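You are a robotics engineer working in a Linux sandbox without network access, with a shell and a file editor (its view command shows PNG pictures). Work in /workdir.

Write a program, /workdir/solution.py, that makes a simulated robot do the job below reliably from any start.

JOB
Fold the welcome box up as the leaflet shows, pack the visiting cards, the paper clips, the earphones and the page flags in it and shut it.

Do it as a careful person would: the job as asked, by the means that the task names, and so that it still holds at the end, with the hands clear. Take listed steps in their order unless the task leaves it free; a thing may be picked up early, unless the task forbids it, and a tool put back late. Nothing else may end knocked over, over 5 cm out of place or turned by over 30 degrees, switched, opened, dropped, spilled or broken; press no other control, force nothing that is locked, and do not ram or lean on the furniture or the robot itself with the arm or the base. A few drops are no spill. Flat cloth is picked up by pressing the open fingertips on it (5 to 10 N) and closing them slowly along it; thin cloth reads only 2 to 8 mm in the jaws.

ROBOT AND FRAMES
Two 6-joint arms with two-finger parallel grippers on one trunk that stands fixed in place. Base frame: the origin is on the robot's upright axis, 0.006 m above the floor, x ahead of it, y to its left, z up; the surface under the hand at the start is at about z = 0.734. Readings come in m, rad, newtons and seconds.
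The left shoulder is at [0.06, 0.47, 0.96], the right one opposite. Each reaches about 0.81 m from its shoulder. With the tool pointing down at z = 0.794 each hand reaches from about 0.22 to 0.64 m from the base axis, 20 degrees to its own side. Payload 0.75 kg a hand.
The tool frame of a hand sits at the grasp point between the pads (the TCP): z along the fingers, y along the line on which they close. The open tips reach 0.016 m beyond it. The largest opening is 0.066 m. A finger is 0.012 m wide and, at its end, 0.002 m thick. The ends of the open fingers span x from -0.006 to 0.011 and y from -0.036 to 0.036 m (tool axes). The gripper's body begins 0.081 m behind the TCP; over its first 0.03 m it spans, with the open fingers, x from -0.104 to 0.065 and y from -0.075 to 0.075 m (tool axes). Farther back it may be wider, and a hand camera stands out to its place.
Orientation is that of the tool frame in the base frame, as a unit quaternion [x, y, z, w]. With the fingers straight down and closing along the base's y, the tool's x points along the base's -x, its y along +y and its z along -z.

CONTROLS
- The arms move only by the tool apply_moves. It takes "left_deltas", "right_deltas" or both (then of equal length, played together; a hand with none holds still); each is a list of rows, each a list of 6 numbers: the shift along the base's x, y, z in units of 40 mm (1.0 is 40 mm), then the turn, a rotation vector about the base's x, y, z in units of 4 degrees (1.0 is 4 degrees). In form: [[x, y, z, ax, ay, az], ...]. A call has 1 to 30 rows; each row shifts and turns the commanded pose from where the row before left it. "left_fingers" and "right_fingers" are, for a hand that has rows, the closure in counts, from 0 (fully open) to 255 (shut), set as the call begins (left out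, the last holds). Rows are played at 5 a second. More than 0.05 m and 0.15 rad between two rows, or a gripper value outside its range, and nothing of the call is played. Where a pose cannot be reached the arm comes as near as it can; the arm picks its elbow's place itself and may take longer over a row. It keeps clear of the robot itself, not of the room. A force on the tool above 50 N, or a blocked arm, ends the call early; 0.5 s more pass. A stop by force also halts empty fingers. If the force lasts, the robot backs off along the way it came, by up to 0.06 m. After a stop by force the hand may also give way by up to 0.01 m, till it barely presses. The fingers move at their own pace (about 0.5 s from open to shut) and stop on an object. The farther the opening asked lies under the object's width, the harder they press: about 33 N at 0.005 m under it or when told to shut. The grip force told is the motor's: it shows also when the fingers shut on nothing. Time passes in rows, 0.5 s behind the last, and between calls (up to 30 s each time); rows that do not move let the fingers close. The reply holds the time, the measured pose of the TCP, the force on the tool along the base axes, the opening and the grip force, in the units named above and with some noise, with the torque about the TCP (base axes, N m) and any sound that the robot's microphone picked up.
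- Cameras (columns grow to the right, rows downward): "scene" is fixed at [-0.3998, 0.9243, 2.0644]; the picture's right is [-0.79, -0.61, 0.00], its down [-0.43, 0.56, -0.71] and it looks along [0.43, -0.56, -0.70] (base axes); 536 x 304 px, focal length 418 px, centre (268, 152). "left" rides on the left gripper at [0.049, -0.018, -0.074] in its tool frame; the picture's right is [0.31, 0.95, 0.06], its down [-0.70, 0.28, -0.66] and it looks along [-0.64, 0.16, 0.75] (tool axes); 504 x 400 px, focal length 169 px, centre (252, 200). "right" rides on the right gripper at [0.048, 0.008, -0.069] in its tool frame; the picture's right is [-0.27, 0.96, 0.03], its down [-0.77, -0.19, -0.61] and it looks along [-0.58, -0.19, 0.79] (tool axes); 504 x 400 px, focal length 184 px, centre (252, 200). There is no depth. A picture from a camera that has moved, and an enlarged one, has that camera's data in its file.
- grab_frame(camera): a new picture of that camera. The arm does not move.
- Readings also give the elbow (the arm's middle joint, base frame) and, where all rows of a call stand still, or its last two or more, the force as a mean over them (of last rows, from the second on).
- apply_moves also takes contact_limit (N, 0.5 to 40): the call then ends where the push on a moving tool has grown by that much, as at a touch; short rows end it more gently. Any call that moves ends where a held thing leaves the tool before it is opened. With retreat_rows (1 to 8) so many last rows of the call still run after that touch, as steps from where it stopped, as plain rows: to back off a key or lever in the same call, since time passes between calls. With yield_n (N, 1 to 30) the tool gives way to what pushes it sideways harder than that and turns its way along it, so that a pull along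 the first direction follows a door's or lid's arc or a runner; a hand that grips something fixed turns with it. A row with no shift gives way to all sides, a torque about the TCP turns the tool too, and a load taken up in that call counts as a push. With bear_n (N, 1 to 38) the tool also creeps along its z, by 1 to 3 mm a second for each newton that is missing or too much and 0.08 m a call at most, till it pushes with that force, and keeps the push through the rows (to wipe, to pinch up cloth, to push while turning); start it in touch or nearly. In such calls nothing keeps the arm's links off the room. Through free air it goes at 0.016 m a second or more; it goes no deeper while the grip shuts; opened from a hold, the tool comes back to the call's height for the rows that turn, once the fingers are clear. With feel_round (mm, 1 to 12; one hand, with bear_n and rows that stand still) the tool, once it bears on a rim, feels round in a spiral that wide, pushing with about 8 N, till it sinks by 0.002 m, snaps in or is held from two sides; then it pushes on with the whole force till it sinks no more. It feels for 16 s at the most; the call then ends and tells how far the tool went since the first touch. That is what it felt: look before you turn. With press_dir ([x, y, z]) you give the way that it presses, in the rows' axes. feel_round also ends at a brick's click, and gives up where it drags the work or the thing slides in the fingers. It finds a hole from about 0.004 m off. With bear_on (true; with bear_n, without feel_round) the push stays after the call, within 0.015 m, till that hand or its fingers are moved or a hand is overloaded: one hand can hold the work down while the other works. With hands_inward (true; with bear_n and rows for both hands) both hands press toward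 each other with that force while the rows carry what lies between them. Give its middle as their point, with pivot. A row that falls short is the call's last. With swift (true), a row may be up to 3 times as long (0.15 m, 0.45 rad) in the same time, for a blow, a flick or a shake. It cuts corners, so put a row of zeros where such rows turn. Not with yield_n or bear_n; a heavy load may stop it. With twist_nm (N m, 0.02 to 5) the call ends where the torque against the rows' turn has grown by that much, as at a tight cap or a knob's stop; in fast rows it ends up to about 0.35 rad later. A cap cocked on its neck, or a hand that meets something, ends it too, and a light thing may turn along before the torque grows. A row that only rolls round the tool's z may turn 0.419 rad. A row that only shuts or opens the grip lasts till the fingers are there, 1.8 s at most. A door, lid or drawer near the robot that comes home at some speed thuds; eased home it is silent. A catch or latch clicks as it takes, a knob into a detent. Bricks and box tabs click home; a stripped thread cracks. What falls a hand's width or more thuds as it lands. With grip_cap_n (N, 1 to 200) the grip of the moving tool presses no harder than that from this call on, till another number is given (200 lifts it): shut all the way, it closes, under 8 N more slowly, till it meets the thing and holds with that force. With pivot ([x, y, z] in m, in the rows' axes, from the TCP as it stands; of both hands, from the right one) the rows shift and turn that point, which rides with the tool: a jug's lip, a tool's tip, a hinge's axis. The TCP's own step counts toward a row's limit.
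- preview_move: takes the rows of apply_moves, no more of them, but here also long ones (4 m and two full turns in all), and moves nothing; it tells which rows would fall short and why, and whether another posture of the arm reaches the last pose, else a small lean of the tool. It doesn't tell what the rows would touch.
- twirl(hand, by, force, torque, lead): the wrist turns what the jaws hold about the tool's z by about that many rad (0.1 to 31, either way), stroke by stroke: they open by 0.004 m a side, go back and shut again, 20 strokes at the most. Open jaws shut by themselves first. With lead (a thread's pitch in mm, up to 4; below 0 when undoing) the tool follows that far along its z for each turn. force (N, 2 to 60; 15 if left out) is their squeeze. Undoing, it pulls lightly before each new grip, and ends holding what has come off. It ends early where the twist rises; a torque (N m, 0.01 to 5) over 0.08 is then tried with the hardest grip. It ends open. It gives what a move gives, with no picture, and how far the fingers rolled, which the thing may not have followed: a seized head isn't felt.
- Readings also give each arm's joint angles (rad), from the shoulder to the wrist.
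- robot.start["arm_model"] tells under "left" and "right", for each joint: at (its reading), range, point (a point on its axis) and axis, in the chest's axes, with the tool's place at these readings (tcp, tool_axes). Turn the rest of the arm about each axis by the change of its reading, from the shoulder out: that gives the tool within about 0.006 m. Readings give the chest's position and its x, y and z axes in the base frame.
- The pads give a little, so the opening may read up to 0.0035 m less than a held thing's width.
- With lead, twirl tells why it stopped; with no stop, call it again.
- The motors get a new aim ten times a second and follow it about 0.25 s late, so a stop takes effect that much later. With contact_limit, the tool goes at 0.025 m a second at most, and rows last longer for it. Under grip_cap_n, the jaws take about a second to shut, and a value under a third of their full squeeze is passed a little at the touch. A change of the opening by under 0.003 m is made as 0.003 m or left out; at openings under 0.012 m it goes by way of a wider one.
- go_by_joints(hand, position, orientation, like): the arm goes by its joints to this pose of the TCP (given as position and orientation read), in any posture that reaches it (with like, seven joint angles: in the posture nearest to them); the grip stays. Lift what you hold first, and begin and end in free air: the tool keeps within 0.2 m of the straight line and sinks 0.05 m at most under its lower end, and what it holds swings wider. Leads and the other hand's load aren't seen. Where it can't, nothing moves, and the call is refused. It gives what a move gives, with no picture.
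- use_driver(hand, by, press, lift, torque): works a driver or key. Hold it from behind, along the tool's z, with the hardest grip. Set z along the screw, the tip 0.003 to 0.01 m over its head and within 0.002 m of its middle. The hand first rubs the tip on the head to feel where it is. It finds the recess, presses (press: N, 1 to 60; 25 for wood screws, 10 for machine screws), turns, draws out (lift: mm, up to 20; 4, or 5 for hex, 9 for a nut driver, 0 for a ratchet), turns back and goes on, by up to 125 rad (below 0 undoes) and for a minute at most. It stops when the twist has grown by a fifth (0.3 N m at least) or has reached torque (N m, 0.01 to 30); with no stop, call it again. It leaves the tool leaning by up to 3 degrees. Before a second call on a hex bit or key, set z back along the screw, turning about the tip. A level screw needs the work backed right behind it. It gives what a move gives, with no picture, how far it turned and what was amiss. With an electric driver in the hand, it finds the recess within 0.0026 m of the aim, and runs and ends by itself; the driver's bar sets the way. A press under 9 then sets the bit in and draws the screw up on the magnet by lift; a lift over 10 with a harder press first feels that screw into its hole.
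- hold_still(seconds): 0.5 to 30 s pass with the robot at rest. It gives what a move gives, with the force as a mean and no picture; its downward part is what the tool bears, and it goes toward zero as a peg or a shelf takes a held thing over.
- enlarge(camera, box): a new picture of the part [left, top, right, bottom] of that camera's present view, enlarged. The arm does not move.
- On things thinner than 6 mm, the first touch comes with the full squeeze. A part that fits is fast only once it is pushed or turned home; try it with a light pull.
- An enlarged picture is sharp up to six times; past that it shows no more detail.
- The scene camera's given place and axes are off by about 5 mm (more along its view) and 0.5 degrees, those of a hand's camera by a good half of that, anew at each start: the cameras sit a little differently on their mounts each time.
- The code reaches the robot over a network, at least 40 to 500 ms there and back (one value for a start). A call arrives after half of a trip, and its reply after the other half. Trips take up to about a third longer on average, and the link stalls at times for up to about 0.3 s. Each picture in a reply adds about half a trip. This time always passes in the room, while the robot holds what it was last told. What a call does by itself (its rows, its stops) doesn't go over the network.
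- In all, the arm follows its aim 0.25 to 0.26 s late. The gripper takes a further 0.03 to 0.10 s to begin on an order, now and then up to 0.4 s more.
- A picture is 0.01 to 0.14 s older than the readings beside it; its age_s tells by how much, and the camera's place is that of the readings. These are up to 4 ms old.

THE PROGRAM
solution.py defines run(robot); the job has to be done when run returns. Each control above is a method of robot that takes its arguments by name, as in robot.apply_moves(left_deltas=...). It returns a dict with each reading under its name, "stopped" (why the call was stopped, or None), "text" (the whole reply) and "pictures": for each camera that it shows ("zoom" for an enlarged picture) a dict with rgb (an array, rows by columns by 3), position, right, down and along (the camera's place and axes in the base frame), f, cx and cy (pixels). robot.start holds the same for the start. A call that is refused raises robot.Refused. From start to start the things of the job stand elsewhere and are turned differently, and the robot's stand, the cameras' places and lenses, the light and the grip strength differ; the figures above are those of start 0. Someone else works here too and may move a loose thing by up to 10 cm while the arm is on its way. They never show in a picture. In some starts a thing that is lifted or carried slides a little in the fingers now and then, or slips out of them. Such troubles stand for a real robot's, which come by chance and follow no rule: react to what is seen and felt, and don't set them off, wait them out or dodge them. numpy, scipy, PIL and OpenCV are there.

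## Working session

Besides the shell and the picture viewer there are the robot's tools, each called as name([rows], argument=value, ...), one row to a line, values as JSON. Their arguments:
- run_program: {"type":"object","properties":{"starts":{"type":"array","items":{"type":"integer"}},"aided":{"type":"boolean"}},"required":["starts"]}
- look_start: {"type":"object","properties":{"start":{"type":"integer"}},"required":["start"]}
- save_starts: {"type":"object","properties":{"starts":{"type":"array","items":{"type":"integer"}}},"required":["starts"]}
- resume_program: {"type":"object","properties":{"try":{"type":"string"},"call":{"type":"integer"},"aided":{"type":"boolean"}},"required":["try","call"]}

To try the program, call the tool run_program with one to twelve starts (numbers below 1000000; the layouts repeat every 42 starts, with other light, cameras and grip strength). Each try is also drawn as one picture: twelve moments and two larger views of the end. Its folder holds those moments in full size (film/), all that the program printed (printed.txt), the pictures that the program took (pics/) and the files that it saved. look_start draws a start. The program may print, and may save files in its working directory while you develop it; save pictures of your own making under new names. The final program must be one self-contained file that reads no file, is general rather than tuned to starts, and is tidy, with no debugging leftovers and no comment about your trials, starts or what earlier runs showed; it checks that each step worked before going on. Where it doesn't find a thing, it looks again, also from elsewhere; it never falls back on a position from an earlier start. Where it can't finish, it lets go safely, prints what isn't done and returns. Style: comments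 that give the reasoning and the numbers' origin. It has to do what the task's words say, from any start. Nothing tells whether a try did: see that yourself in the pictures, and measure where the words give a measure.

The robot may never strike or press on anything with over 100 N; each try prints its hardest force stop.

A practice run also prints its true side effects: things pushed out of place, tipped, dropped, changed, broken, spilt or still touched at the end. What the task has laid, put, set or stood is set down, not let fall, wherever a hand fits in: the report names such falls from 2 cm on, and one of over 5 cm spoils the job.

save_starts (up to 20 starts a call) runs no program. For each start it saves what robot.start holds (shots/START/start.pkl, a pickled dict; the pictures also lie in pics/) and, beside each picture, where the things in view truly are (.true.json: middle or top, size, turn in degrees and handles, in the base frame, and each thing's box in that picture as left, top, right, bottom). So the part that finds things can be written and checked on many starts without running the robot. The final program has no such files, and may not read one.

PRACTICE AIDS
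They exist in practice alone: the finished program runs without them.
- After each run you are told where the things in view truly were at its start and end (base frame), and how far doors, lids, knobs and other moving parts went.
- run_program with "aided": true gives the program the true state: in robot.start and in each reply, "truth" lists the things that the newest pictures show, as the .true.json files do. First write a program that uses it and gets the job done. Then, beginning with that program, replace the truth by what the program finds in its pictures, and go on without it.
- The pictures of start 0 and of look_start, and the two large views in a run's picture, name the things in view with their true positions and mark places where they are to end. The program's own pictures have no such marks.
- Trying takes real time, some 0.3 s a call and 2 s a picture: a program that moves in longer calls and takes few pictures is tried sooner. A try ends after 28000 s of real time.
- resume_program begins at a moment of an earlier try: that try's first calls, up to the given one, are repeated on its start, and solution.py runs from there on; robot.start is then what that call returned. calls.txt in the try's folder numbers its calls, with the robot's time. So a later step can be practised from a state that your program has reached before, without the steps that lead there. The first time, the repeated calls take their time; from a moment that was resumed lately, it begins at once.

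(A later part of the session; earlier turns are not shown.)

```bash
cd /workdir && sed -n 330,600p src/d_fold.py
```

```text
        self.rig.sounds.clear()
        self.roll_inner_wall()
        self.pinch_walls()
        self.press_tabs()
        self.angles.update(dict.fromkeys(FRONT_WALLS + SIDE_WALLS + [('front ear', -1), ('front ear', 1)], 90))
        self.eyes.park(self.back)
        self.inspect(self.front, y=60)
        if self.rig.sounds.count('click') < 2:
            raise Trouble('the tabs have not clicked into their slots')

    # ---------------------------------------------------------------- leaflet 6 and 7: back wall, wings and flap

    def grip_wall(self, y):
        """The front hand takes the tray by its double wall and slides it to `y` from the work place."""
        arm, axes = self.front, tool(180, -8)
        arm.swing(axes, WALL_GRIP + 95 * EZ, opening=36)
        arm.nudge(-50 * EZ)
        arm.settle()
        arm.go(axes, WALL_GRIP, step=10)
        arm.nudge(*[ZERO] * 4, opening=3)
        if not 6 < arm.opening < 12:      # the wall is 9.5 mm thick
            raise Trouble('the hand missed the front wall')
        self.rig.frame = self.home.moved(0, y)
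        arm.go(axes, WALL_GRIP, step=10)

    def release_wall(self):
        self.rig.holder = None
        self.front.nudge(ZERO, ZERO, force=ZERO, opening=36)
        self.front.nudge(100 * EZ)

    def tuck_ears(self):
        """Bends the back ears fully in: the back wall jams under any that stands out."""
        arm = self.back
        self.grip_wall(LID_WORK_Y)
        self.inspect(arm, ('back ear', -1), ('back ear', 1))
        for side in (1, -1):
            def station(angle, height=28):
                return side * (88 - 46 * sin(angle)), 78 + 46 * cos(angle), height

            axes, self.angles['back ear', side] = tool(90, 0, 24 + 4 * side), self.angles['back ear', side] - 10
            for over in until(lambda: self.angles['back ear', side] > 82, (140, 146, 150), 'an ear would not stay in'):
                arm.swing(axes, station(35, 110), opening=0)
                arm.go(axes, station(35))
                arm.settle()
                arm.go(axes, *map(station, (55, 75, 90, 105, 120, 130, over)), step=6)
                self.rig.wait(12)
                arm.go(axes, *map(station, (110, 80, 55)), station(55, 110), step=12)
                self.angles['back ear', side] = 90
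                self.inspect(arm, ('back ear', side))

    def lift_lid(self):
        """The front hand rocks the gripped tray forward, so that the other gets its fingers under the lid."""
        arm, axes, edge = self.back, tool(180, 0, 70), -83.0 * EY

        def rocked(tilt):
            return Aim(edge + turn(EX, tilt) @ (WALL_GRIP - edge), turn(EX, tilt) @ tool(180, -8))

        arm.swing(axes, (0, 350, 150), opening=0)
        arm.go(axes, (0, 345, 95))
        self.front.follow([rocked(tilt) for tilt in (10, 20, 28)], 5)
        arm.go(axes, (0, 330, 62), (0, 258, 62), step=12)
        self.front.follow([rocked(tilt) for tilt in (20, 10, 0)], 5)
        self.release_wall()

    def get_behind_lid(self):
        """From under the lid's end, lifts the lid so steeply that the hand's rail passes behind it."""
        upper = 2, 30, 16
        self.back.go(tool(180, 0, 70), (0, 205, 100), step=8)
        self.back.go(tool(180, 0, 70), (0, 175, 100), step=8)
        self.back.go(tool(180, 0, 70), (0, 160, 120), (0, 135, 85), tip=upper, step=6, opening=60)
        self.back.go(tool(180, 0, 60), (0, 130, 70), tip=upper, step=6)

    def raise_back_wall(self, gripped=False):
        arm, axes, wall, tip = self.back, tool(180, 0, 41), BACK_WALL, (2, 1, 16)
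        for push in until(lambda: self.angles['back wall'] > 25, (13, 17, 21), 'the back wall would not come up'):
            if not gripped:
                self.grip_wall(LID_WORK_Y)
            gripped = False
            self.lift_lid()
            self.hold(self.front, -18, 26, flipped=True)
            self.get_behind_lid()
            arm.follow([Aim((0, 138, 28), tool(180, 0, 46), tip), Aim((0, 138, 6), axes, tip)], 6, opening=0)
            arm.settle()
            arm.go(axes, (0, 138, 2), tip=tip)
            # Of the two creases in a row, the one that gives first takes the whole bend. If that was the
            # lid's, the wall still lies flat and has to be pried up by its edge.
            if arm.touch(-wall.out, reach=4):
                arm.press(-push * wall.out)
                arm.give_way([wall.out])
                felt = wall._replace(hinge=arm.where() - wall.length * wall.out)
                sweep(arm, felt, axes, tip, [(angle, wall.length, push * (1 - angle / 150), 5) for angle in (10, 25, 40, 55, 70)], 4)
            sweep(arm, wall, axes, tip, [(60, 42, 0, 1), (83, 38, 0, 4)], 4)
            self.rig.wait(8)
            sweep(arm, wall, tool(180, 0, 55), tip, [(70, 52, 0, 0), (35, 65, 0, 0), (25, 260, 0, 0)], 15)
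            self.let_go(self.front, 0)
            self.angles.update({'back wall': 45, 'lid': 10})
            self.inspect(self.front, ['back wall', 'lid'], y=30)

    def fold_back_wall(self):
        self.tuck_ears()
        self.raise_back_wall(gripped=True)

    def lay_lid(self):
        """Lays the creased back wall and the lid down again: only on the table can the lid's panels be creased."""
        arm, axes = self.back, tool(90, 0, 8)
        self.hold(self.front, -18, 26, flipped=True)
        arm.swing(axes, (-112, 290, 210), opening=0)
        arm.go(axes, (-112, 100, 210), (-105, 100, 160), (-100, 150, 155), (-95, 190, 130), (-60, 220, 100), (0, 165, 65), (0, 112, 45), step=15)
        sweep(arm, BACK_WALL, axes, TIPS, [(angle, 43, 0, -4) for angle in (45, 30, 15, 5)], 4)
        arm.press(-10 * EZ)
        self.rig.wait(10)
        arm.follow([Aim((0, 135, 20), axes), Aim((0, 265, 12), tool(90, 0, 30))], 15)
        self.angles.update({'back wall': 0, 'lid': 0})

    def fold_lid_panels(self):
        arm = self.back
        if self.angles['back wall'] + self.angles['lid'] > 10:
            self.lay_lid()
        self.hold(self.front, 156, 30, flipped=True)
        arm.nudge(120 * EZ + 60 * EY)
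        self.inspect(arm, y=310)
        panels = [(Leaf(('wing', side), np.array([82.0 * side, 248, 0]), side * EX, 41.3), tool(270, 10 * side, 18 + 6 * side), 152, 86)
                  for side in (1, -1)] + [(Leaf('flap', 283.5 * EY, EY, 42), tool(180, 0, 14), 118, 58)]
        for leaf, axes, over, least in panels:
            for more in until(lambda: self.angles[leaf.name] > least, (0, 5, 9, 9), 'a panel of the lid would not stay up'):
                # The wings are pried nearer the holding hand, for the sake of the line of the push.
                self.pry(arm, leaf._replace(hinge=leaf.hinge - 25 * abs(leaf.out[0]) * EY), axes, 9 + more, y=310)
                self.fold(arm, leaf, axes, over + more * (self.angles[leaf.name] > least - 15), y=310)
        self.let_go(self.front, 0)

    def stand_lid_up(self):
        self.raise_back_wall()
        self.eyes.park(self.back)
        self.grip_wall(0)
        self.release_wall()
        self.inspect(self.front, ['back wall', 'lid'], y=60)

    # ---------------------------------------------------------------- packing

    def pack(self):
        packer = self.packer
        packer.slots = packer.slots or packer.arrange()
        for _ in until(lambda: not packer.missing, range(8), 'not all four packs lie in the box'):
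            packer.put_in(next(slot for slot in packer.slots if slot.name in packer.missing))
            packer.take_stock(self.inspect(self.front, y=30))

    # ---------------------------------------------------------------- leaflet 8: shutting

    def tip_lid(self, *angles):
        """The lower finger holds the back wall upright while the upper one tips the lid forward."""
        lower = np.array([0, 83.0, 38.0])
        for angle in angles:
            span = LID_HINGE + turn(EX, angle) @ [0, CARD / 2, 48] - lower
            axes = tool(180, 0, np.degrees(np.arctan2(span[2], -span[1])))
            self.back.go(axes, lower, tip=(2, norm(span) / 2, 16), force=(0, -7, -3), step=4, opening=norm(span))

    def brace(self):
        """Sets the front hand against the front wall, so that the other cannot push the box away."""
        arm = self.front
        arm.swing(FLAP_HAND, (0, -135, 100), FLAP_TIP, opening=WIDE)
        arm.go(FLAP_HAND, (0, -125, 40), (0, -95, 30), tip=FLAP_TIP)
        arm.settle()
        arm.go(FLAP_HAND, (0, -83.5, 30), tip=FLAP_TIP, step=3)
        self.rig.holder = arm

    def sight_lid(self, expected):
        """The front hand backs off and looks at the lid from the front; gives its angle from upright."""
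        self.front.go(FLAP_HAND, (0, -125, self.front.where()[2]), (0, -135, 100), tip=FLAP_TIP, step=8)
        self.angles.update({'back wall': 89, 'lid': expected})
        self.eyes.measure([self.eyes.view(self.front)], ['lid'])
        return self.angles['lid'] - 1

    def tuck_flap(self, angle):
        """With the lid tipped to `angle`, pushes the flap in and leads it down behind the front wall."""
        back, front = self.back, self.front
        self.tip_lid(30, 42, 54, angle)
        self.rig.holder = None
        back.press((0, -1, -3))
        front.nudge(-15 * EY, force=ZERO, step=2)
        lid = self.sight_lid(angle + 4)
        if lid > 72:        # any lower, the flap's edge does not clear the wall
            return False
        # Pushed straight toward the lid's hinge, the flap bends and the lid stays where it is.
        line = unit(153 * bearing(lid) + 22 * bearing(lid + self.angles['flap']))
        front.go(FLAP_HAND, LID_HINGE + 185 * line, tip=FLAP_TIP)
        front.settle()
        front.go(FLAP_HAND, LID_HINGE + 147 * line, tip=FLAP_TIP, step=4)
        held = back.aim()
        self.rig.follow({front: [Aim(point, FLAP_HAND, FLAP_TIP, np.array([0, 2, -2])) for point in ((0, -65, 77), (0, -68, 64))],
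                         back: [held._replace(axes=turn(EX, part * (76 - lid)) @ held.axes) for part in (0.5, 1)]}, 3, {back: 54})
        front.nudge(-25 * EY, force=ZERO, step=8)
        rest, self.angles['flap'] = self.angles['flap'], 94
        # From 77 degrees on, the flap's edge was below the wall's top when it was let go.
        inside = self.sight_lid(81) >= 77
        self.angles['flap'] = rest
        return inside

    def shut(self):
        back, front = self.back, self.front

        def is_shut():
            return self.angles['back wall'] > 80 and self.angles['back wall'] + self.angles['lid'] > 173

        for _ in until(is_shut, range(3), 'the lid would not stay shut'):
            self.brace()
            back.swing(tool(180, 0, 70), (0, 320, 150), opening=0)
            back.go(tool(180, 0, 70), (0, 310, 75), (0, 250, 70), step=12)
            self.get_behind_lid()
            back.go(tool(180, 0, 60), (0, 125, 38), tip=(2, 30, 16), step=6)
            back.settle()
            for angle in (60, 56, 62, 52):
                if self.tuck_flap(angle):
                    front.go(FLAP_HAND, (0, -85, 115), (0, -53, 110), tip=FLAP_TIP, step=15)
                    front.go(FLAP_HAND, (0, -53, 58), tip=FLAP_TIP, step=3)
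                    front.insist([EZ], 10)
                    self.rig.wait(20)
                    break
                self.brace()
            self.rig.holder = None
            back.nudge(ZERO, 20 * EY + 20 * EZ, 230 * EY + 70 * EZ, force=ZERO, step=8)
            self.let_go(front)
            self.eyes.park(back)
            self.rig.wait(20)       # the flap holds the lid by friction alone, so give it time to creep
            self.inspect(front, ['back wall', 'lid'], y=60)

    # ---------------------------------------------------------------- the whole job

    def stand_clear(self):
        """Both hands ease off, open, rise and go aside."""
        self.rig.holder = None
        for arm in sorted(self.rig.arms, key=lambda arm: -arm.where()[2]):
            try:
                arm.aim_here()
                arm.nudge(ZERO, ZERO, ZERO, opening=arm.opening + 12, grip_cap_n=200)
                arm.nudge(max(130 - arm.where()[2], 0) * EZ, step=10)
                self.eyes.park(arm)
            except Trouble as trouble:
                print('While standing clear:', trouble)

    def attempt(self, step):
        for again in range(2):
            try:
                if again and self.front:
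                    self.inspect(self.front, y=60)
                step()
                return True
            except Trouble as trouble:
                print('Trouble:', trouble)
                self.stand_clear()
        return False

    def do(self):
        steps = [('find the blank', self.look), ('make room for it', self.make_room), ('slide it to the work place', self.drag),
                 ('fold the sides up', self.fold_sides), ('fold the ears in', self.fold_ears),
                 ('fold the front wall and lock its tabs', self.build_front_wall), ('fold the back wall up', self.fold_back_wall),
                 ("fold the lid's wings and flap", self.fold_lid_panels), ('stand the lid up', self.stand_lid_up),
                 ('pack the four things', self.pack), ('shut the lid', self.shut)]
        while steps and self.attempt(steps[0][1]):
            steps.pop(0)
        self.stand_clear()
        print('Not done: ' + '; '.join(name for name, _ in steps) if steps else 'The box is folded, packed and shut.')
```

```bash
cd /workdir && cat src/c_eyes.py; sed -n 1,75p src/b_vision.py; cat mk.sh l.sh st.sh
```

```text
# ======================================================================== looking about

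# Where the box is folded: from here both hands reach every panel with the leans that they need.
WORK_X = 406.0
# Poses for calibration, (heading, lean_x, lean_y) and place, for the arm on the +y side of the work place.
# They span the postures of the job, because what is left of the error grows with the distance from them.
SIGHTS = [((180, 0, 14), (0, 150, 160)), ((180, 0, 45), (0, 80, 110)), ((135, -15, 15), (0, 0, 170)),
          ((90, 10, 36), (70, 55, 110)), ((90, -10, 10), (-70, 55, 110)), ((90, 0, 55), (0, 60, 120)),
          ((180, 10, 0), (-20, 110, 150)), ((270, 10, 24), (60, 130, 110)), ((270, -10, 12), (-70, 130, 110)),
          ((270, 0, 40), (0, 0, 100))]
# How large the errors of the readings run, in the order of Arm.zero, give, shift and seat (the task
# gives some mm and 2 to 6 degrees in all; the forearm and the wrist have most of it).
ERRORS = np.array([12, 6, 8, 40, 20, 40] + [0, 0.5, 0.5, 5, 5, 0] + [3000] * 3 + [3000] * 3 + [4] * 3) / 1000
# How far a box on the table may be off in shift (mm) and turn (rad).
LEVEL = [8, 8, 0.5, 0.002, 0.002, 0.05]


class Eyes:
    def __init__(self, rig):
        self.rig, self.angles = rig, defaultdict(float)
        pictures = rig.robot.start['pictures']
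        self.white = {name: white_of(picture) for name, picture in pictures.items()}

    def view(self, arm=None):
        name = arm.name if arm else 'scene'
        return View(self.rig.robot.grab_frame(camera=name)['pictures'][name], self.white[name], arm)

    def visit(self, arm, lean, point):
        """Goes to a pose that is given for the arm on the +y side of the work place."""
        arm.swing(tool(*lean), point, frame=Frame([WORK_X, 0, self.rig.frame.origin[2]], 0, arm.side), opening=WIDE)

    def park(self, arm):
        self.visit(arm, (180, 0, 0), (-20, 400, 220))

    def find_blank(self):
        views = [self.view(arm) for arm in (None, *self.rig.arms)]
        frame, _ = locate_box(views, Frame([WORK_X, 0, 740]), {}, (150, 250, 180), 12000)
        # The blank is symmetric, so one with its lid toward -y is the mirror image of one with it toward +y.
        hand = 1 if cos(frame.yaw) > 0 else -1
        self.rig.frame = Frame(frame.origin, (frame.yaw + 90) % 180 - 90, hand)

    def calibrate(self):
        """Finds the errors of both arms' readings, with the flat blank as the target."""
        views = []
        for arm in self.rig.arms:
            self.park(arm)
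        for arm in self.rig.arms:
            for lean, point in SIGHTS:
                self.visit(arm, lean, point)
                views.append(self.view(arm))
            self.park(arm)
        self.fit_errors(views)

    def fit_errors(self, views):
        rig, rough, sightings = self.rig, self.rig.frame, []
        for view in views:
            frame, _ = locate_box([view], rough, {}, (50, 50, 10), 1000)
            fit = fit_box([view], frame, {}, (20, 20, 20, 0.1, 0.1, 0.1), reaches=(25, 16, 12, 8, 5, 3, 2))
            if fit.points > 60 and fit.share > 0.6:
                # The arm itself stands within about 0.6 mm and 2 mrad of its model.
                lever = np.eye(6)
                lever[:3, 3:] = np.cross(np.eye(3), fit.shift - frame.from_base(view.place)).T
                scatter = fit.covariance + lever @ np.diag([0.6] * 3 + [0.002] * 3) ** 2 @ lever.T
                sightings.append((view, (frame.to_base(fit.shift) - view.place) @ view.axes,
                                  view.axes.T @ frame.axes @ spin(fit.swing), np.linalg.cholesky(np.linalg.inv(scatter)).T))

        def misses(x):
            for arm, errors in zip(rig.arms, x[4:].reshape(2, -1) * ERRORS):
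                arm.zero, arm.give, arm.shift, arm.seat = np.split(errors, [6, 12, 15])
                arm.aim_here()
            rig.frame = frame = Frame(rough.origin + x[:3], rough.yaw + x[3], rough.hand)
            found = []
            for view, origin, axes, weights in sightings:
                view.correct()
                found.append(weights @ np.append(frame.from_base(view.place + view.axes @ origin), spin_of(frame.axes.T @ view.axes @ axes)))
            return np.concatenate([*found, x[4:]])

        x = optimize.least_squares(misses, np.ones(4 + 2 * len(ERRORS)), max_nfev=5).x
        best = optimize.least_squares(misses, x, loss='cauchy', f_scale=2.0, max_nfev=12)
        return np.sqrt((misses(best.x)[:6 * len(sightings)].reshape(-1, 6) ** 2).mean(1))

    def track(self, views, loose=()):
        """Finds where the box has got to, allowing for some play in the `loose` creases; tells whether it is seen."""
        found = []
        for span in (None, (25, 25, 8), (130, 130, 45)):
            frame = locate_box(views, self.rig.frame, self.angles, span)[0] if span else self.rig.frame
            fit = fit_box(views, frame, self.angles, LEVEL + [15] * len(loose), loose)
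            found.append((fit, frame.moved(*fit.shift[:2], np.degrees(fit.swing[2]))))
        fit, frame = max(found, key=lambda pair: pair[0].points)
        seen = fit.points >= 50 and fit.share >= 0.6
        if seen:
            self.rig.frame = frame
        return seen

    def measure(self, views, names):
        """Finds how far one crease, or two in a row, are bent.

        The cut edges show also a panel that stands over the box, but other edges can mimic them.
        So the silhouette decides between what they say, what is expected and a crease that has stayed flat.
        """
        frame, options = self.rig.frame, []
        for guess in (*scan_creases(views, frame, self.angles, names), {name: self.angles[name] for name in names}, dict.fromkeys(names, 5.0)):
            angles = {**self.angles, **guess}
            if angles[names[0]] < 60 or 'lid' in names:       # the silhouette shows these angles more finely
                angles = fit_box(views, frame, angles, LEVEL + [8] * len(names), names, (8, 5, 3, 2)).angles
            options.append(angles)
        # A later option has to be better by more than the area's noise, about 0.3 %.
        self.angles.update(options[np.argmax([card_covered(views, frame, angles) * 0.997 ** rank for rank, angles in enumerate(options)])])


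# ======================================================================== the blank
# The box's frame: origin on the table under the middle of the base, +y toward the lid, +x away from the robot.

CARD = 3.0      # thickness
# A panel of the flat blank hangs on `parent` by a crease that lies `crease` mm out along `out`.
# The outlines are measured from pictures of the blank, rectified to the table.
Panel = namedtuple('Panel', 'parent out crease outline')


def both_halves(*half):
    return [*half, *[(-x, y) for x, y in half[::-1]]]


def blank():
    panels = {
        'base': Panel(None, -EY, -81.5, both_halves((86.5, -81.6), (86.5, 81.5))),
        'front wall': Panel('base', -EY, 81.6, both_halves((88.5, -130.9), (88.5, -81.6))),
        'wall top': Panel('front wall', -EY, 130.9, both_halves((84.0, -137.4), (84.0, -130.9))),
        'inner wall': Panel('wall top', -EY, 137.4, both_halves((81.0, -184.3), (84.0, -137.4))),
        'back wall': Panel('base', EY, 81.5, both_halves((86.7, 81.5), (86.7, 130.6))),
        'lid': Panel('back wall', EY, 130.6, both_halves((82.8, 130.6), (82.8, 283.5))),
        'flap': Panel('lid', EY, 283.5, both_halves((77.0, 283.5), (65.2, 325.5)))}
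    paired = {
        'side': Panel('base', EX, 86.5, [(86.5, -79), (135.8, -79), (135.8, 79), (86.5, 79)]),
        'front ear': Panel('side', -EY, 78.0, [(90.2, -78), (90.2, -138), (123.5, -138), (133.8, -118), (133.8, -78)]),
        'back ear': Panel('side', EY, 78.0, [(90.2, 78), (90.2, 134.7), (123.5, 134.7), (133.8, 114.7), (133.8, 78)]),
        'tab': Panel('inner wall', -EY, 184.3, [(30, -184.3), (32, -187.3), (62.5, -187.3), (65.5, -184.3)]),
        'wing': Panel('lid', EX, 82.0, [(82, 137.5), (90, 139), (98, 144.7), (107.3, 154.6), (115.2, 166.5),
                                        (123.3, 183), (123.3, 262), (82, 278.4)])}
    for name, (parent, out, crease, outline) in paired.items():
        for side in (1, -1):      # far and near
            panels[name, side] = Panel((parent, side) if parent in paired else parent, out * [side, 1, 1], crease,
                                       [(side * x, y) for x, y in outline])
    return {name: panel._replace(outline=np.pad(panel.outline, ((0, 0), (0, 1)))) for name, panel in panels.items()}


def rim_of(outline, step=5.0):
    """Points along a convex outline, and the way out of it at each."""
    points, normals = [], []
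    for a, b in zip(outline, np.roll(outline, -1, axis=0)):
        count, normal = int(norm(b - a) / step), unit(np.cross(b - a, EZ))
        points += [a + (b - a) * (i + 0.5) / count for i in range(count)]
        normals += [normal * np.sign(normal @ (a - outline.mean(0)))] * count
    return np.array(points), np.array(normals)


def face_of(outline, step=15.0):
    """A grid of points inside an outline."""
    grid = [(x, y, 0.0) for x in np.arange(-135 + step / 2, 135, step) for y in np.arange(-178, 325, step)]
    return np.reshape([p for p in grid if cv2.pointPolygonTest(np.float32(outline[:, :2]), p[:2], False) > 0], (-1, 3))


BLANK = blank()
RIMS = {name: rim_of(panel.outline) for name, panel in BLANK.items()}
FACES = {name: face_of(panel.outline) for name, panel in BLANK.items()}


def folded(angles, points):
    """Where each panel's points get to when the creases are bent by `angles`; z counts from the card's middle."""
    poses = {None: (np.eye(3), CARD / 2 * EZ)}
    for name, panel in BLANK.items():
        axes, origin = poses[panel.parent]
        if angles.get(name):
            bend, pivot = turn(np.cross(panel.out, EZ), angles[name]), panel.crease * panel.out
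            axes, origin = axes @ bend, origin + axes @ (pivot - bend @ pivot)
        poses[name] = axes, origin
    return np.concatenate([own @ poses[name][0].T + poses[name][1] for name, own in points.items()], axis=-2)


# ======================================================================== seeing

def white_of(picture):
    """A camera's colour cast: the table and the walls are nearly grey, and they are the palest things in view."""
# usage: mk.sh start [run call]   builds solution.py from src + harness + dev/e1.py
python3 - "$@" <<'P'
import sys,pickle,glob
a=sys.argv
st=pickle.load(open(glob.glob('runs/%s_start%s/state.pkl'%(a[2],a[1]))[0],'rb'))[0][int(a[3])] if len(a)>2 else None
open('solution.py','w').write(''.join(open(f).read() for f in sorted(glob.glob('src/*.py')))+'STATE=%r\nCALL=%d\n'%(st,int(a[3]) if st else 0)+open('dev/harness.py').read()+open('dev/e1.py').read())
P
python3 dev/dry.py $1 2>&1 | tail -n 14 | cut -c1-200
# usage: l.sh from to [run]   lines of the newest log (without settling and looking)
d=${3:+runs/$3/}; d=${d:-$(ls -d runs/*/ | tail -n 1)}; awk -v a=$1 -v b=$2 '$1>=a && $1<=b' ${d}log.txt | grep -v "settle\|grab_frame\|inspect L\|inspect R\|park.visit" | sed 's/experiment\.//; s/^\([0-9]*\) [a-z_]*\./\1 /; s/  */ /g' | cut -c1-170
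# usage: st.sh RUNGLOB   one line a step
for d in runs/$1*/; do echo "== $d $(grep -v '^[a-z]* *[a-z]* \[(' $d/printed.txt | cut -c1-150 | tail -n 6)"; grep "MEASURE\|STOP\|click\|TRACK False" $d/log.txt | sed 's/ MEASURE /:/; s/^\([0-9]*\) .*STOP \(.\{0,28\}\).*/\1:STOP(\2)/; s/^\([0-9]*\) [a-z_.]* [^c]*\(click.*\)/\1:\2/' | tr '\n' ' '; echo; done
```

```bash
cd /workdir && sh st.sh 064; cat dev/harness.py
```

```text
== runs/064_start0/ Trouble: the visiting cards could not be picked up
Trouble: the visiting cards could not be picked up
Not done: make room for it; slide it to the work place; fold the sides up; fold the ears in; fold the front wall and lock its tabs; fold the back wall

== runs/064_start16/ Trouble: the tabs have not clicked into their slots
Trouble: the right arm cannot reach that far
Not done: fold the front wall and lock its tabs; fold the back wall up; fold the lid's wings and flap; stand the lid up; pack the four things; shut th
100:LS=11/11 114:RS=28/27 140:LS=78/78 155:RS=78/78 166:LS=74/74 166:LB=78/78 180:RS=74/74 180:RB=80/78 202:LS=74/74 202:LF=76/78 214:RS=74/74 214:RF=78/78 228:WT=16/14 266:STOP(stopped in row 3 (right hand) 
== runs/064_start2/ Trouble: the tabs have not clicked into their slots
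Trouble: the tabs did not get over their slots
Not done: fold the front wall and lock its tabs; fold the back wall up; fold the lid's wings and flap; stand the lid up; pack the four things; shut th
139:RS=14/15 158:LS=26/25 180:RS=78/79 195:LS=76/76 206:RS=74/74 206:RB=74/77 217:LS=70/72 217:LB=76/77 240:RS=76/75 240:RF=78/77 251:LS=72/73 251:LF=76/77 267:WT=17/13 406:STOP(stopped in row 2 (left hand)) 408:STOP(stopped in row 3 (left hand)) 
== runs/064_start5/ Trouble: the tabs have not clicked into their slots
Trouble: the tabs have not clicked into their slots
Not done: fold the front wall and lock its tabs; fold the back wall up; fold the lid's wings and flap; stand the lid up; pack the four things; shut th
184:LS=14/14 199:RS=30/29 223:LS=80/78 237:RS=76/80 248:LS=74/74 248:LB=76/78 259:RS=74/76 259:RB=78/78 280:LS=76/74 280:LF=74/76 293:RS=74/76 293:RF=78/79 308:WT=15/14 367:STOP(stopped in row 9 (right hand) 

# ---- dev harness
import pickle, sys
np.set_printoptions(precision=1, suppress=True, linewidth=200)
CAL = {16: dict(left=[-5.9, 4.0, -7.5, 23.8, -9.2, 23.7, -0.0, -6.0, -5.2, -2.9, -2.5, 0.1, -2.8, 2.0, -1.2, -0.1, 0.0, -2.8, -5.9], right=[-13.4, 1.5, -7.8, 46.3, -12.1, -42.3, 4.7, -0.4, -3.6, -0.8, -3.7, -0.1, -3.4, -4.0, -3.7, 0.0, -0.0, -4.9, -2.4], box=([0.3665, -0.0171, 0.7478], -2.35)),
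 12: dict(left=[13.5, 0.9, -0.4, -47.7, 16.0, -32.5, 1.2, -2.1, 1.1, -3.9, -4.3, 0.6, 2.4, -2.4, -2.8, 0.1, -0.2, -3.3, -6.0], right=[5.3, 1.7, 1.4, -21.4, 4.4, 67.2, 1.1, 3.0, -2.5, -2.4, -2.5, 0.3, 1.4, 1.1, 0.2, 0.0, -0.3, -4.5, -4.0], box=([0.4034, -0.0115, 0.7418], -13.2))}
SHORT = {'left side': 'LS', 'right side': 'RS', 'left front ear': 'LF', 'right front ear': 'RF', 'left back ear': 'LB', 'right back ear': 'RB', 'front wall': 'FW', 'wall top': 'WT', 'inner wall': 'IW', 'back wall': 'BW', 'lid': 'LID', 'left lid wing': 'LW', 'right lid wing': 'RW', 'lid flap': 'FL'}
def _box(x0, x1, y0, y1, z0, z1, st=8):
    g = np.stack(np.meshgrid(*[np.linspace(a, b, int(abs(b - a) / st) + 2) for a, b in ((x0, x1), (y0, y1), (z0, z1))], indexing='ij'), -1)
    m = np.ones(g.shape[:3], bool); m[1:-1, 1:-1, 1:-1] = False
    return g[m]
_BODY = np.vstack([_box(-18, 20, -75, 75, -98, -72), _box(38, 72, -30, 30, -105, -65), _box(-112, -36, -23, 23, -135, -95), _box(-36, 22, -35, 35, -200, -100)])
def _cloud(arm, o):
    P = Posture(arm.side, joint_angles(arm.side, arm.tcp, arm.axes)); T, R, pt = P.tcp, P.axes, P.joint_points; f = []
    for s in range(0, 89, 4):
        for y in (o + .1 * s, o + min(.47 * s, 17 + .3 * (s - 36), 25.5)):
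            for x in np.linspace(max(-2 - .36 * s, -26), min(8 + .3 * s, 28), 4): f += [(x, y, 16 - s), (x, -y, 16 - s)]
    a = (pt[3] + (pt[2] - pt[3]) * np.linspace(0, 1, 20)[:, None])[:, None] + np.vstack([np.eye(3), -np.eye(3)]) * 30
    return T + np.array(f) @ R.T, np.vstack([T + _BODY @ R.T, a.reshape(-1, 3)])
import io
class _P(pickle.Pickler):
    def persistent_id(p, o): return 'spy' if type(o) is Spy else 'ZERO' if type(o) is View else o.__name__ if isinstance(o, type) and globals().get(o.__name__) is o else None
def freeze(o):
    b = io.BytesIO(); _P(b).dump(o); return b.getvalue()
class Spy:
    """wraps the robot: counts calls, logs, saves state"""
    def __init__(s, robot):
        s.robot = robot; s.start = robot.start; s.Refused = robot.Refused; s.n = 0; s.job = None; s.states = {}; s.th = {}; s.old = []; s.oldbox = ''
        s.dry = type(robot).__name__ == 'Dry'; s.f = open('/dev/null' if s.dry else 'log.txt', 'w'); s.note(robot.start); s.r = robot.start; s.op = {}; s.pics = []
    def note(s, r):
        t = r.get('truth') or []
        if isinstance(t, dict): t = t['things']
        s.fresh = {x['name']: x for x in t}; s.th.update(s.fresh)
    def ang(s): return {b: s.th['welcome box ' + a]['now'] for a, b in SHORT.items() if 'welcome box ' + a in s.th}
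    def frame(s):
        f = s.job.rig.frame; yaw = f.yaw
        if s.dry or 'welcome box' not in s.th: return f
        c = np.array(s.th['welcome box']['centre']) * 1000
        for n, sg, off in (('back wall', 0, (0, 81.5)), ('front wall', 180, (0, -81.6)), ('left side', 90, (-86.5, 0)), ('right side', -90, (86.5, 0))):
            if 'welcome box ' + n in s.fresh:
                t = s.fresh['welcome box ' + n]; a = t['axis']; yaw = np.degrees(np.arctan2(a[1], a[0])) - sg
                if 'welcome box' not in s.fresh: c = np.array(t['pivot']) * 1000 - turn(EZ, yaw) @ [*off, 0]
                yaw = (yaw + 90) % 180 - 90; break
        return Frame([c[0], c[1], f.origin[2]], yaw, f.hand)
    def changes(s):
        now = ['%s%.0f' % kv for kv in s.ang().items() if abs(kv[1]) > .5]; o = ' '.join(a for a in now if a not in s.old); s.old = now
        if 'welcome box' in s.th:
            f = s.frame(); g = s.job.rig.frame; v = ' box%.0f,%.0f,%.0f' % (*g.from_base(f.origin)[:2], (f.yaw - g.yaw) * g.hand) + (' tilt%d' % s.th['welcome box']['tilt'] if s.th['welcome box']['tilt'] else '')
            v = v.replace('-0', '0')
            if v != s.oldbox: o += v
            s.oldbox = v
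        return o
    def __getattr__(s, name):
        def call(**k):
            r = getattr(s.robot, name)(**k); s.n += 1; s.note(r); s.k = k
            if name in ('grab_frame', 'enlarge'):
                s.f.write('%d %s %s %s\n' % (s.n, s.caller(), name, k['camera'])); s.pics.append(dict(n=s.n, caller=s.caller(), ang=s.ang(), th=dict(s.th), reply={**{a: b for a, b in r.items() if a not in ('truth', 'text')}, 'pictures': {c: {a: b for a, b in p.items() if a != 'rgb'} for c, p in r['pictures'].items()}}, job=None if s.dry else freeze(s.job)))
            else: s.r = r
            return r
        return call
    def caller(s):
        f = sys._getframe(2); o = []
        while f and len(o) < 2:
            if type(f.f_locals.get('self')).__name__ not in ('Arm', 'Rig') and f.f_code.co_name not in ('_take', 'call', 'sweep', '<lambda>', 'g'): o.append(f.f_code.co_name)
            elif f.f_code.co_name in ('settle', 'touch', 'press', 'insist', 'give_way'): o.append(f.f_code.co_name)
            if f.f_code.co_name == 'run': break
            f = f.f_back
        return '.'.join(o[::-1])
    def close(s):
        s.states[s.n] = freeze(s.job); s.f.close()
        if not s.dry: pickle.dump((s.states, s.pics), open('state.pkl', 'wb'))
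_take0, _set0, _follow0 = Rig.take, Arm.set_aim, Rig.follow
def _take(self, reply):
    s = self.robot
    if s.dry:
        for a in self.arms:
            P = Posture(a.side, a.q_aim); reply.update({a.name + '_position': P.tcp / 1000, a.name + '_orientation': Rotation.from_matrix(P.axes).as_quat(), a.name + '_joint angles': np.insert(a.q_aim, 2, 0), a.name + '_opening': max(s.op.get(a.name, 66), 8) / 1000})
    n = len(self.sounds); _take0(self, reply)
    if 'camera' in s.k: return
    arms = [a for a in self.arms if a.name + '_deltas' in s.k]; arms = [a for a in arms if a is not self.holder] or arms; o = ''
    for a in arms: o += ' %s %.0f,%.0f,%.1f e%.0f,%.0f,%.0f' % (a.name[0].upper(), *a.where(), *(a.where() - a.aim().point)) + (' f%.0f,%.0f,%.0f' % tuple(a.aim().force) if a.force.any() else '') + ' F%.0f,%.0f,%.0f' % tuple(-np.array(reply[a.name + '_wrist_force']) @ self.frame.axes) + (' w%.1f' % a.opening if a.name + '_fingers' in s.k else '')
    s.f.write('%d %s%s %s %s%s\n' % (s.n, s.caller(), o.replace('-0,', '0,'), s.changes(), ' '.join(self.sounds[n:]), ' STOP ' + reply['stopped'][:70] if reply['stopped'] else ' '.join(l for l in reply['text'].splitlines() if not l.startswith(('left_', 'right_', 'chest', 'clock', 'heard', 'truth')) and 'joints allow' not in l)[:200])); s.f.flush()
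def _set(self, point, axes, force):
    _set0(self, point, axes, force); s = self.rig.robot; q = self.q_aim
    if (q[2] < .35 or q[2] > 3.05 or q[4] < .25 or q[4] > 2.15 or abs(q[3]) > 3 or abs(q[5]) > 3 or q[1] > 1.18) and s.__dict__.get('w1') != s.n: s.w1 = s.n; print('UNREACH', s.n, s.caller(), self.name, self.aim().point.round(), q.round(2).tolist())
    if s.dry:
        from scipy.spatial import cKDTree
        C = [_cloud(a, s.op.get(a.name, 66) / 2) for a in self.rig.arms]
        if len(C) < 2: return
        d = cKDTree(np.vstack(C[0])).query(np.vstack(C[1]))[0].min(); z = min(c[1][:, 2].min() for c in C) - self.rig.frame.origin[2]
        pf = min(np.maximum(c[1][:, 0] - 185, c[1][:, 2] - 830).min() for c in C)
        if min(d, z + 5, pf) < 10 and s.__dict__.get('w2') != s.n: s.w2 = s.n; print('WARN', s.n, s.caller(), 'hands %d table %d platform %d' % (d, z, pf), *[a.aim().point.round().astype(int).tolist() for a in self.rig.arms])
def _follow(self, paths, step=30.0, openings=None, **k):
    for a, w in (openings or {}).items(): self.robot.op[a.name] = w
    _follow0(self, paths, step, openings, **k)
Rig.take, Arm.set_aim, Rig.follow = _take, _set, _follow
def _saving(f):
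    def g(self, *a, **k):
        f(self, *a, **k); s = self.robot
        if not s.dry: s.states[s.n] = freeze(s.job)
    return g
Rig.play, Rig.wait = _saving(Rig.play), _saving(Rig.wait)
def say(job, tag):
    s = job.rig.robot; print(s.n, tag, 't%.0f' % s.r['clock'], ' '.join('%s%.0f' % kv for kv in s.ang().items() if abs(kv[1]) > .5))
def shot(job, size=350, at=(0, 0, 30)):
    s = job.rig.robot
    if 'sc' not in s.__dict__: s.sc = s.grab_frame(camera='scene')['pictures']['scene']
    p = s.sc; d = job.rig.frame.to_base(at) / 1000 - p['position']; z = d @ p['along']; u, v = p['cx'] + p['f'] * (d @ p['right']) / z, p['cy'] + p['f'] * (d @ p['down']) / z; h = size / 2000 * p['f'] / z
    s.enlarge(camera='scene', box=[int(max(0, u - h * 1.76)), int(max(0, v - h)), int(min(536, u + h * 1.76)), int(min(304, v + h))])
def given(job, n):
    c = CAL[n]; job.rig.frame = Frame(np.array(c['box'][0]) * 1000, c['box'][1]); job.rig.frame = job.rig.robot.frame()
    for a in job.rig.arms:
        x = np.array(c[a.name]); a.zero = x[:6] / 1000; a.give = np.r_[0, x[15:], 0] / 1000; a.shift = x[12:15]; a.aim_here()
def run(robot):
    s = Spy(robot)
    if s.dry: Arm.touch = lambda self, direction=-EZ, reach=8: self.nudge(6 * unit(direction)) or True
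    if s.dry: Job.drag = lambda self: setattr(self.rig, 'frame', self.home)
    if s.dry:
        def take(self, name, goals):
            g = self.guesses[name][0]; cost, arm, axes, goal = self.plan(g, goals); print('WARN plan', name, arm.name, round(cost, 2), axes[:, 2].round(2), goal.origin, goal.yaw)
            arm.swing(axes, PAD_HEIGHT - 150 * axes[:, 2], PADS, g.frame, WIDE); arm.go(axes, PAD_HEIGHT, tip=PADS, frame=g.frame, opening=g.size[1]); return arm, axes, goal
        Packer.take, Packer.survey, Packer.clear, Eyes.fit_errors = take, lambda *a: 0, lambda *a: 0, lambda *a: 0
    if s.dry and not STATE: Job.pack = lambda self: 0
    if STATE:
        class U(pickle.Unpickler):
            def persistent_load(u, n): return s if n == 'spy' else globals()[n]
        job = U(io.BytesIO(STATE)).load(); job.rig.robot = s
        if not hasattr(job, 'angles'): job.angles = job.eyes.angles = defaultdict(float, job.eyes.angles)
        if not s.dry:
            for a in job.rig.arms: a.read(robot.start)
    else: job = Job(Rig(s))
    s.job = job; s.n = CALL
    if not s.dry: getattr(sys.stdout, 'reconfigure', dict)(line_buffering=True)
    try: experiment(job)
    finally: s.close()
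def _track(job): job.rig.frame = job.rig.robot.frame()
Job.track = _track
_etrack, _emeasure = Eyes.track, Eyes.measure
def _et(self, *a, **k):
    s = self.rig.robot
    if s.dry: return True
    f = _etrack(self, *a, **k)
    g = s.frame(); h = self.rig.frame
    s.f.write('%d TRACK %s err %.0f,%.0f,%.1f at %.0f,%.0f,%.0f t%.0f\n' % (s.n, f, *(h.origin - g.origin)[:2], h.yaw - g.yaw, *h.origin[:2], h.yaw, s.r['clock'])); return f
def _em(self, views, names):
    s = self.rig.robot
    if s.dry: return
    _emeasure(self, views, names); h = self.rig.frame.hand
    s.f.write('%d MEASURE %s\n' % (s.n, ' '.join('%s=%.0f/%.0f' % (short(n, h), self.angles[n], s.ang().get(short(n, h), -99)) for n in names)))
Eyes.measure = _em
_insp = Job.inspect
def _in(self, *a, **k):
    _insp(self, *a, **k); s = self.rig.robot
    if not s.dry: s.states[s.n] = freeze(s.job)
Job.inspect = _in
def short(n, hand):
    if isinstance(n, str): return SHORT.get(n, 'FL')
    return SHORT[('right ' if n[1] * hand > 0 else 'left ') + n[0].replace('wing', 'lid wing')]
Eyes.track = _et
```

```bash
cd /workdir && sh l.sh 228 330 064_start16 | sed 's/build_front_wall\.//'
```

```text
228 TRACK True err 3,1,0.1 at 406,1,-0 t524
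228 MEASURE WT=16/14
229 let_go L 3,72,113.0 e2,2,-0 F-7,6,2 box-4,0,0 
233 TRACK True err 3,1,0.0 at 405,2,-1 t533
234 build_front_wall R 41,-186,85.8 e3,-1,1 F-1,0,-3 box-3,-1,0 
235 pin_ears L 0,86,109.5 e0,2,-0 F0,1,-2 w66.0 
236 pin_ears L 0,86,65.3 e0,2,-1 F5,-3,-4 
238 pin_ears L 1,84,48.7 e1,0,1 f0,-2,-8 F5,-5,-12 LS76 LB80 RB81 
239 give_way L 0,84,48.8 e0,0,0 f0,-2,-8 F-1,-1,-2 
240 raise_front_wall R 39,-205,50.9 e1,0,1 F5,3,-2 w0.0 LB78 RB80 box-2,-2,0 
241 raise_front_wall R 38,-195,4.4 e0,0,1 F5,3,-3 
244 raise_front_wall R 42,-107,89.3 e4,-18,-0 f0,2,0 F5,7,-2 LF77 LB80 RB85 FW39 WT38 IW13 BW3 box0,9,1 tilt3 
245 raise_front_wall R 41,-90,92.8 e3,-1,3 f0,2,0 F4,7,-0 LS77 RS76 LF78 LB79 RB84 FW53 WT36 IW12 BW2 box0,9,1 tilt2 
246 roll_inner_wall L -6,87,26.2 e-6,5,-20 f0,-2,-15 F1,-1,-3 w59.6 RS77 LF77 LB78 RB78 FW22 WT18 IW4 box-2,87,1 
247 roll_inner_wall L -3,82,15.9 e-3,1,-8 f0,-2,-15 F2,-2,-12 w53.6 
248 roll_inner_wall L 1,77,15.3 e1,-3,1 f0,-2,-15 F2,-2,-18 w47.6 
249 roll_inner_wall L 0,75,15.0 e0,-3,2 f0,-2,-15 F2,-3,-18 w41.6 
250 roll_inner_wall L 1,73,15.1 e1,-4,2 f0,-2,-15 F3,-2,-18 w37.6 
251 roll_inner_wall R 34,-68,91.5 e-4,5,0 f0,3,-1 F-1,-1,-2 w63.6 
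252 insist R 38,-73,91.5 e0,-1,0 f0,0,-0 F-1,-1,-1 
253 roll_inner_wall R 33,-55,84.2 e-5,4,-1 f0,2,-2 F5,4,-2 w60.8 
254 insist R 35,-56,84.0 e-3,4,-1 f0,0,-1 F5,2,-2 
255 insist R 41,-61,84.7 e3,-2,-0 f0,-3,1 F2,1,-1 
256 roll_inner_wall R 35,-46,68.7 e-3,2,-2 f0,1,-3 F6,4,-1 w49.6 
257 roll_inner_wall R 34,-45,54.0 e-4,-2,-3 f0,0,-3 F6,6,-1 w49.6 
258 insist R 37,-43,56.7 e-1,0,-1 f0,0,-1 F6,6,-1 
259 roll_inner_wall R 36,-45,39.0 e-2,-2,-4 f0,0,-3 F7,6,-1 w46.8 
260 insist R 37,-44,41.3 e-1,-1,-2 f0,-1,0 F5,5,0 
261 roll_inner_wall R 37,-50,29.0 e-1,-2,-2 f0,0,-2 F6,6,-2 w40.8 FW19 
262 roll_inner_wall R 37,-55,23.3 e-1,0,-1 f0,0,-2 F6,6,-2 w34.0 FW13 WT16 IW3 
263 roll_inner_wall R 37,-57,21.8 e-1,3,2 f0,0,-1 F6,6,-3 w26.4 FW9 WT19 IW5 
264 insist R 37,-57,21.7 e-1,3,2 f0,-1,-2 F0,-2,-3 WT20 
265 insist R 38,-58,21.0 e0,2,1 f0,-2,-3 F-2,-3,-4 FW8 IW6 
266 pinch_walls R 38,-71,15.5 e0,2,-3 f0,0,-10 F3,3,-2 w22.4 WT28 IW12 STOP stopped in row 3 (right hand): the held thing left the tool; the comma
267 pinch_walls R 38,-71,15.3 e0,2,-4 f0,0,-10 F-3,-3,-9 w22.4 
268 pinch_walls R 38,-72,14.9 e0,1,2 f0,0,-13 F-2,-1,-19 w22.4 WT24 IW16 
269 pinch_walls R 38,-72,14.7 e0,1,2 f0,0,-16 F3,5,-21 w22.4 WT23 
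270 pinch_walls R 38,-72,14.6 e0,1,2 f0,0,-19 F0,1,-23 w22.4 WT22 IW17 
271 pinch_walls R 38,-73,14.1 e0,0,2 f0,0,-22 F-3,-1,-27 w22.4 WT19 IW20 
272 pinch_walls R 38,-73,14.0 e0,0,2 f0,0,-25 F1,4,-27 w22.8 WT18 IW21 
273 tilt R 38,-70,17.3 e0,4,5 f0,0,-3 F7,7,-11 WT24 IW22 
274 tilt R 38,-62,28.2 e0,14,16 f0,0,-3 F-5,-10,-8 w10.0 WT32 IW33 
275 tilt R 38,-63,27.4 e0,15,15 f0,0,-3 F-8,-11,-7 WT29 
276 pinch_walls R 38,-59,29.4 e0,4,2 f0,0,-8 F6,6,-12 IW40 
277 let_go L -2,57,119.9 e-2,-1,-3 F0,-1,4 box-2,68,1 
278 press_tabs L -68,-72,51.6 e-4,4,-7 F3,-2,-3 w0.0 IW44 
282 touch L -64,-77,52.6 e0,-1,3 F-1,0,-3 
283 press L -74,-65,27.5 e-9,11,-25 f0,0,-15 F-2,1,-1 IW46 
284 press_tabs R 36,-80,22.5 e-2,2,-5 F-4,-5,-1 w12.8 FW1 WT27 IW38 box-3,68,1 
285 press_tabs R 36,-79,23.6 e-2,4,-4 F-4,-4,-2 w5.6 LB77 WT31 IW47 box-3,61,1 
286 press L -76,-62,20.8 e-1,3,-6 f0,0,-19 F-2,1,-16 LS79 LF89 
287 press_tabs R 38,-81,23.9 e0,1,-4 F1,2,-2 w12.8 FW7 WT26 IW36 box-3,62,1 
288 press_tabs R 36,-78,23.4 e-2,4,-4 F-4,-5,-2 w4.8 LS78 LF91 FW6 WT30 IW45 box-1,59,0 
289 press L -76,-62,21.1 e0,0,0 f0,0,-23 F-1,2,-26 LS77 LF92 
290 press_tabs R 37,-81,23.6 e-1,1,-4 F2,2,-1 w13.2 FW11 WT26 IW35 box-1,60,0 
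291 press_tabs R 35,-78,23.7 e-3,4,-4 F2,0,-1 w2.0 LF93 WT31 IW47 box1,56,-2 
292 press L -76,-61,20.9 e0,0,-0 f0,0,-20 F0,2,-11 LF94 
293 press_tabs LS76 WT32 box1,57,-2 
294 let_go L -74,86,134.3 e2,-2,3 F-4,5,1 LS77 LF78 box-1,55,-1 
295 release_wall R 36,-78,23.6 e-2,4,-4 F-3,-4,-1 w36.0 LF77 FW14 WT18 IW25 box-1,62,0 
296 release_wall R 35,-80,125.3 e-3,3,-2 F0,-1,3 
301 TRACK True err 11,4,1.5 at 416,87,1 t655
302 stand_clear L -22,313,226.6 e1,1,3 F5,-1,2 w65.6 box-11,-4,-2 
303 stand_clear L -22,313,226.6 e1,1,3 F4,-2,3 
305 stand_clear R 18,-128,167.7 e1,1,-0 F3,2,-1 w66.0 
306 stand_clear R 18,-128,167.7 e1,1,-0 F2,3,-0 
310 stand_clear L -25,314,223.0 e-2,1,-0 F3,-1,1 w65.6 
311 stand_clear L -25,314,223.0 e-2,1,-0 F4,-2,1 
313 stand_clear R -49,-57,168.5 e1,2,0 F-2,-3,-2 w66.0 
314 stand_clear R -49,-57,168.4 e1,2,0 F-2,-2,-3 
316 stand_clear L -26,314,221.7 e-1,1,0 F1,-1,2 w65.6 
317 stand_clear L -26,314,221.7 e-1,1,0 F4,-1,1 
319 stand_clear R -41,-490,214.9 e-1,-2,-2 F-4,-1,-1 w66.0 
320 stand_clear R -41,-490,214.9 e-1,-2,-2 F-5,-1,-2 
```

```bash
cd /workdir && sh l.sh 267 335 064_start2 | sed 's/build_front_wall\.//; s/ F[-0-9,]* / /'
```

```text
267 TRACK True err 1,5,0.4 at 405,2,-1 t620
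267 MEASURE WT=17/13
268 let_go R 4,71,115.9 e-2,2,0 box-2,5,0 
272 TRACK True err 1,4,0.5 at 404,1,-1 t630
273 build_front_wall L 40,-186,86.3 e2,-1,1 box-1,4,1 
274 pin_ears R -2,86,109.9 e-2,2,-0 w65.9 
275 pin_ears R -1,87,66.3 e-1,3,0 
277 pin_ears R 0,86,48.2 e0,2,0 f0,-2,-8 LS74 LB78 RB78 box0,4,1 
278 raise_front_wall L 40,-205,52.1 e2,0,2 w0.0 RS76 LB79 
279 raise_front_wall L 38,-197,6.9 e0,-2,4 RB79 
282 raise_front_wall L 41,-105,87.8 e3,-16,-2 f0,2,0 RS77 LF76 LB84 RB80 FW46 WT36 IW14 BW2 box2,10,2 tilt2 
283 raise_front_wall L 40,-90,90.8 e2,-1,1 f0,2,0 LF78 RF80 LB83 FW58 WT34 IW13 
284 roll_inner_wall R 3,85,45.8 e3,3,0 f0,-2,-15 w58.5 LS76 RS80 LF81 RF83 LB84 RB81 FW62 WT29 IW11 BW1 box2,11,2 tilt1 
285 roll_inner_wall R 3,83,44.1 e3,2,0 f0,-2,-15 w52.6 LS79 RS83 LF83 RF85 LB86 RB83 FW63 WT28 box2,11,2 
286 roll_inner_wall R 2,82,41.5 e2,3,-1 f0,-2,-15 w45.2 LS83 RS86 LF85 RF86 RB84 
287 roll_inner_wall R 2,80,39.2 e2,1,-0 f0,-2,-15 w39.8 LS86 RS90 LF86 RF88 LB89 RB87 
288 roll_inner_wall R 2,78,37.5 e2,1,0 f0,-2,-15 w35.9 LS89 RS92 LF88 RF89 LB91 RB90 FW64 IW10 
289 roll_inner_wall L 36,-71,89.5 e-2,2,-2 f0,3,-1 w63.6 LF86 FW44 WT18 IW5 
290 roll_inner_wall L 43,-66,83.1 e5,-7,-2 f0,2,-2 w60.8 LB97 RB92 FW43 box5,14,4 
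291 insist L 44,-66,83.4 e6,-6,-1 f0,5,-3 LB98 RB93 box5,15,4 
292 insist L 31,-51,83.7 e-7,8,-1 f0,8,-4 LS92 LF88 RF88 LB124 RB118 FW44 box-6,29,4 
293 insist L 28,-49,82.4 e-10,10,-2 f0,5,-2 LB127 RB122 FW42 box-7,32,3 
294 insist L 29,-50,82.3 e-9,9,-2 f0,3,-1 LB128 FW41 
295 insist L 35,-55,82.3 e-3,4,-2 f0,0,1 FW37 WT17 
296 insist L 39,-59,82.5 e1,0,-2 f0,-2,2 FW35 
297 roll_inner_wall L 41,-52,66.6 e3,-4,-5 f0,1,-3 w49.9 LB130 RB123 FW39 box-7,33,4 
298 insist L 39,-48,68.2 e1,0,-3 f0,3,-1 LB134 RB126 FW41 box-8,36,3 
299 insist L 39,-46,69.4 e1,2,-2 f0,2,2 FW44 
300 roll_inner_wall L 35,-45,51.1 e-3,-2,-6 f0,0,-3 w49.5 FW36 
301 insist L 35,-45,52.2 e-3,-2,-5 f0,-1,-0 FW37 
302 insist L 36,-44,53.6 e-2,-1,-4 f0,-2,3 FW38 box-8,37,4 
303 insist L 39,-45,54.0 e1,-2,-3 f0,-3,5 FW37 
304 insist L 41,-45,54.9 e3,-2,-2 f0,-3,8 box-7,37,4 
305 insist L 42,-44,57.2 e4,-1,-0 f0,-3,9 FW39 
306 roll_inner_wall L 37,-47,36.1 e-1,-4,-7 f0,0,-3 w46.8 FW35 
307 insist L 37,-47,35.7 e-1,-4,-7 f0,0,0 
308 insist L 37,-47,36.2 e-1,-4,-7 f0,-1,3 FW36 
309 insist L 39,-46,37.9 e1,-3,-5 f0,-2,6 LF89 
310 insist L 42,-44,39.7 e4,-1,-3 f0,-2,9 LF91 LB135 FW37 
311 insist L 43,-43,44.0 e5,0,1 f0,-3,12 LS79 LF92 LB131 RB120 FW39 
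312 roll_inner_wall L 36,-52,24.7 e-2,-3,-7 f0,0,-2 w39.8 LS76 LF87 LB129 FW38 WT18 
313 insist L 37,-51,26.5 e-1,-2,-5 f0,0,1 LS74 FW39 
314 insist L 39,-49,29.6 e1,-1,-2 f0,-1,3 LS73 LF89 LB128 FW40 
315 roll_inner_wall L 38,-58,19.8 e0,-4,-4 f0,0,-2 w33.9 LF85 FW42 box-7,38,4 
316 insist L 38,-55,22.2 e0,0,-2 f0,0,1 LF88 FW44 
317 roll_inner_wall L 38,-61,19.1 e0,-1,-1 f0,0,-1 w27.7 LS72 LF84 WT20 IW6 
318 pinch_walls L 38,-76,14.7 e0,-3,-2 f0,0,-10 w22.2 RB119 FW35 WT34 IW13 box-7,37,4 
319 pinch_walls L 38,-76,14.3 e0,-3,2 f0,0,-13 w22.2 FW34 WT35 
320 pinch_walls L 39,-76,13.8 e1,-3,1 f0,0,-16 w22.2 WT36 IW12 
321 pinch_walls L 39,-76,13.8 e1,-3,2 f0,0,-19 w22.2 
322 pinch_walls L 39,-76,13.7 e1,-3,2 f0,0,-22 w22.2 
323 pinch_walls L 39,-77,13.0 e1,-4,1 f0,0,-25 w23.0 LF83 FW32 WT39 IW11 
324 tilt L 40,-74,16.7 e2,0,5 f0,0,-3 LF91 RB120 FW38 WT40 box-6,38,5 
325 tilt L 40,-66,29.3 e2,10,17 f0,0,-3 w9.7 RS78 LF84 RF80 LB121 RB122 FW57 WT29 IW5 box-3,39,3 
326 tilt L 40,-67,28.5 e2,11,16 f0,0,-3 RS76 LF80 RF78 LB120 RB123 FW55 WT27 box-2,39,3 
327 pinch_walls L 40,-64,30.9 e0,3,2 f0,0,-8 LF84 RF80 LB119 FW61 WT24 
328 let_go R -4,62,148.9 e-4,-1,2 LS71 RS71 RF78 LB80 RB77 FW62 box-2,25,2 
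329 press_tabs R -68,-68,55.5 e-4,8,-4 w0.0 LF85 RF79 BW-1 box-2,25,2 tilt1 
334 touch R -65,-77,52.3 e-1,-1,2 
335 press R -55,-67,46.3 e10,9,-6 f0,0,-15 RS82 RF92 WT23 
```

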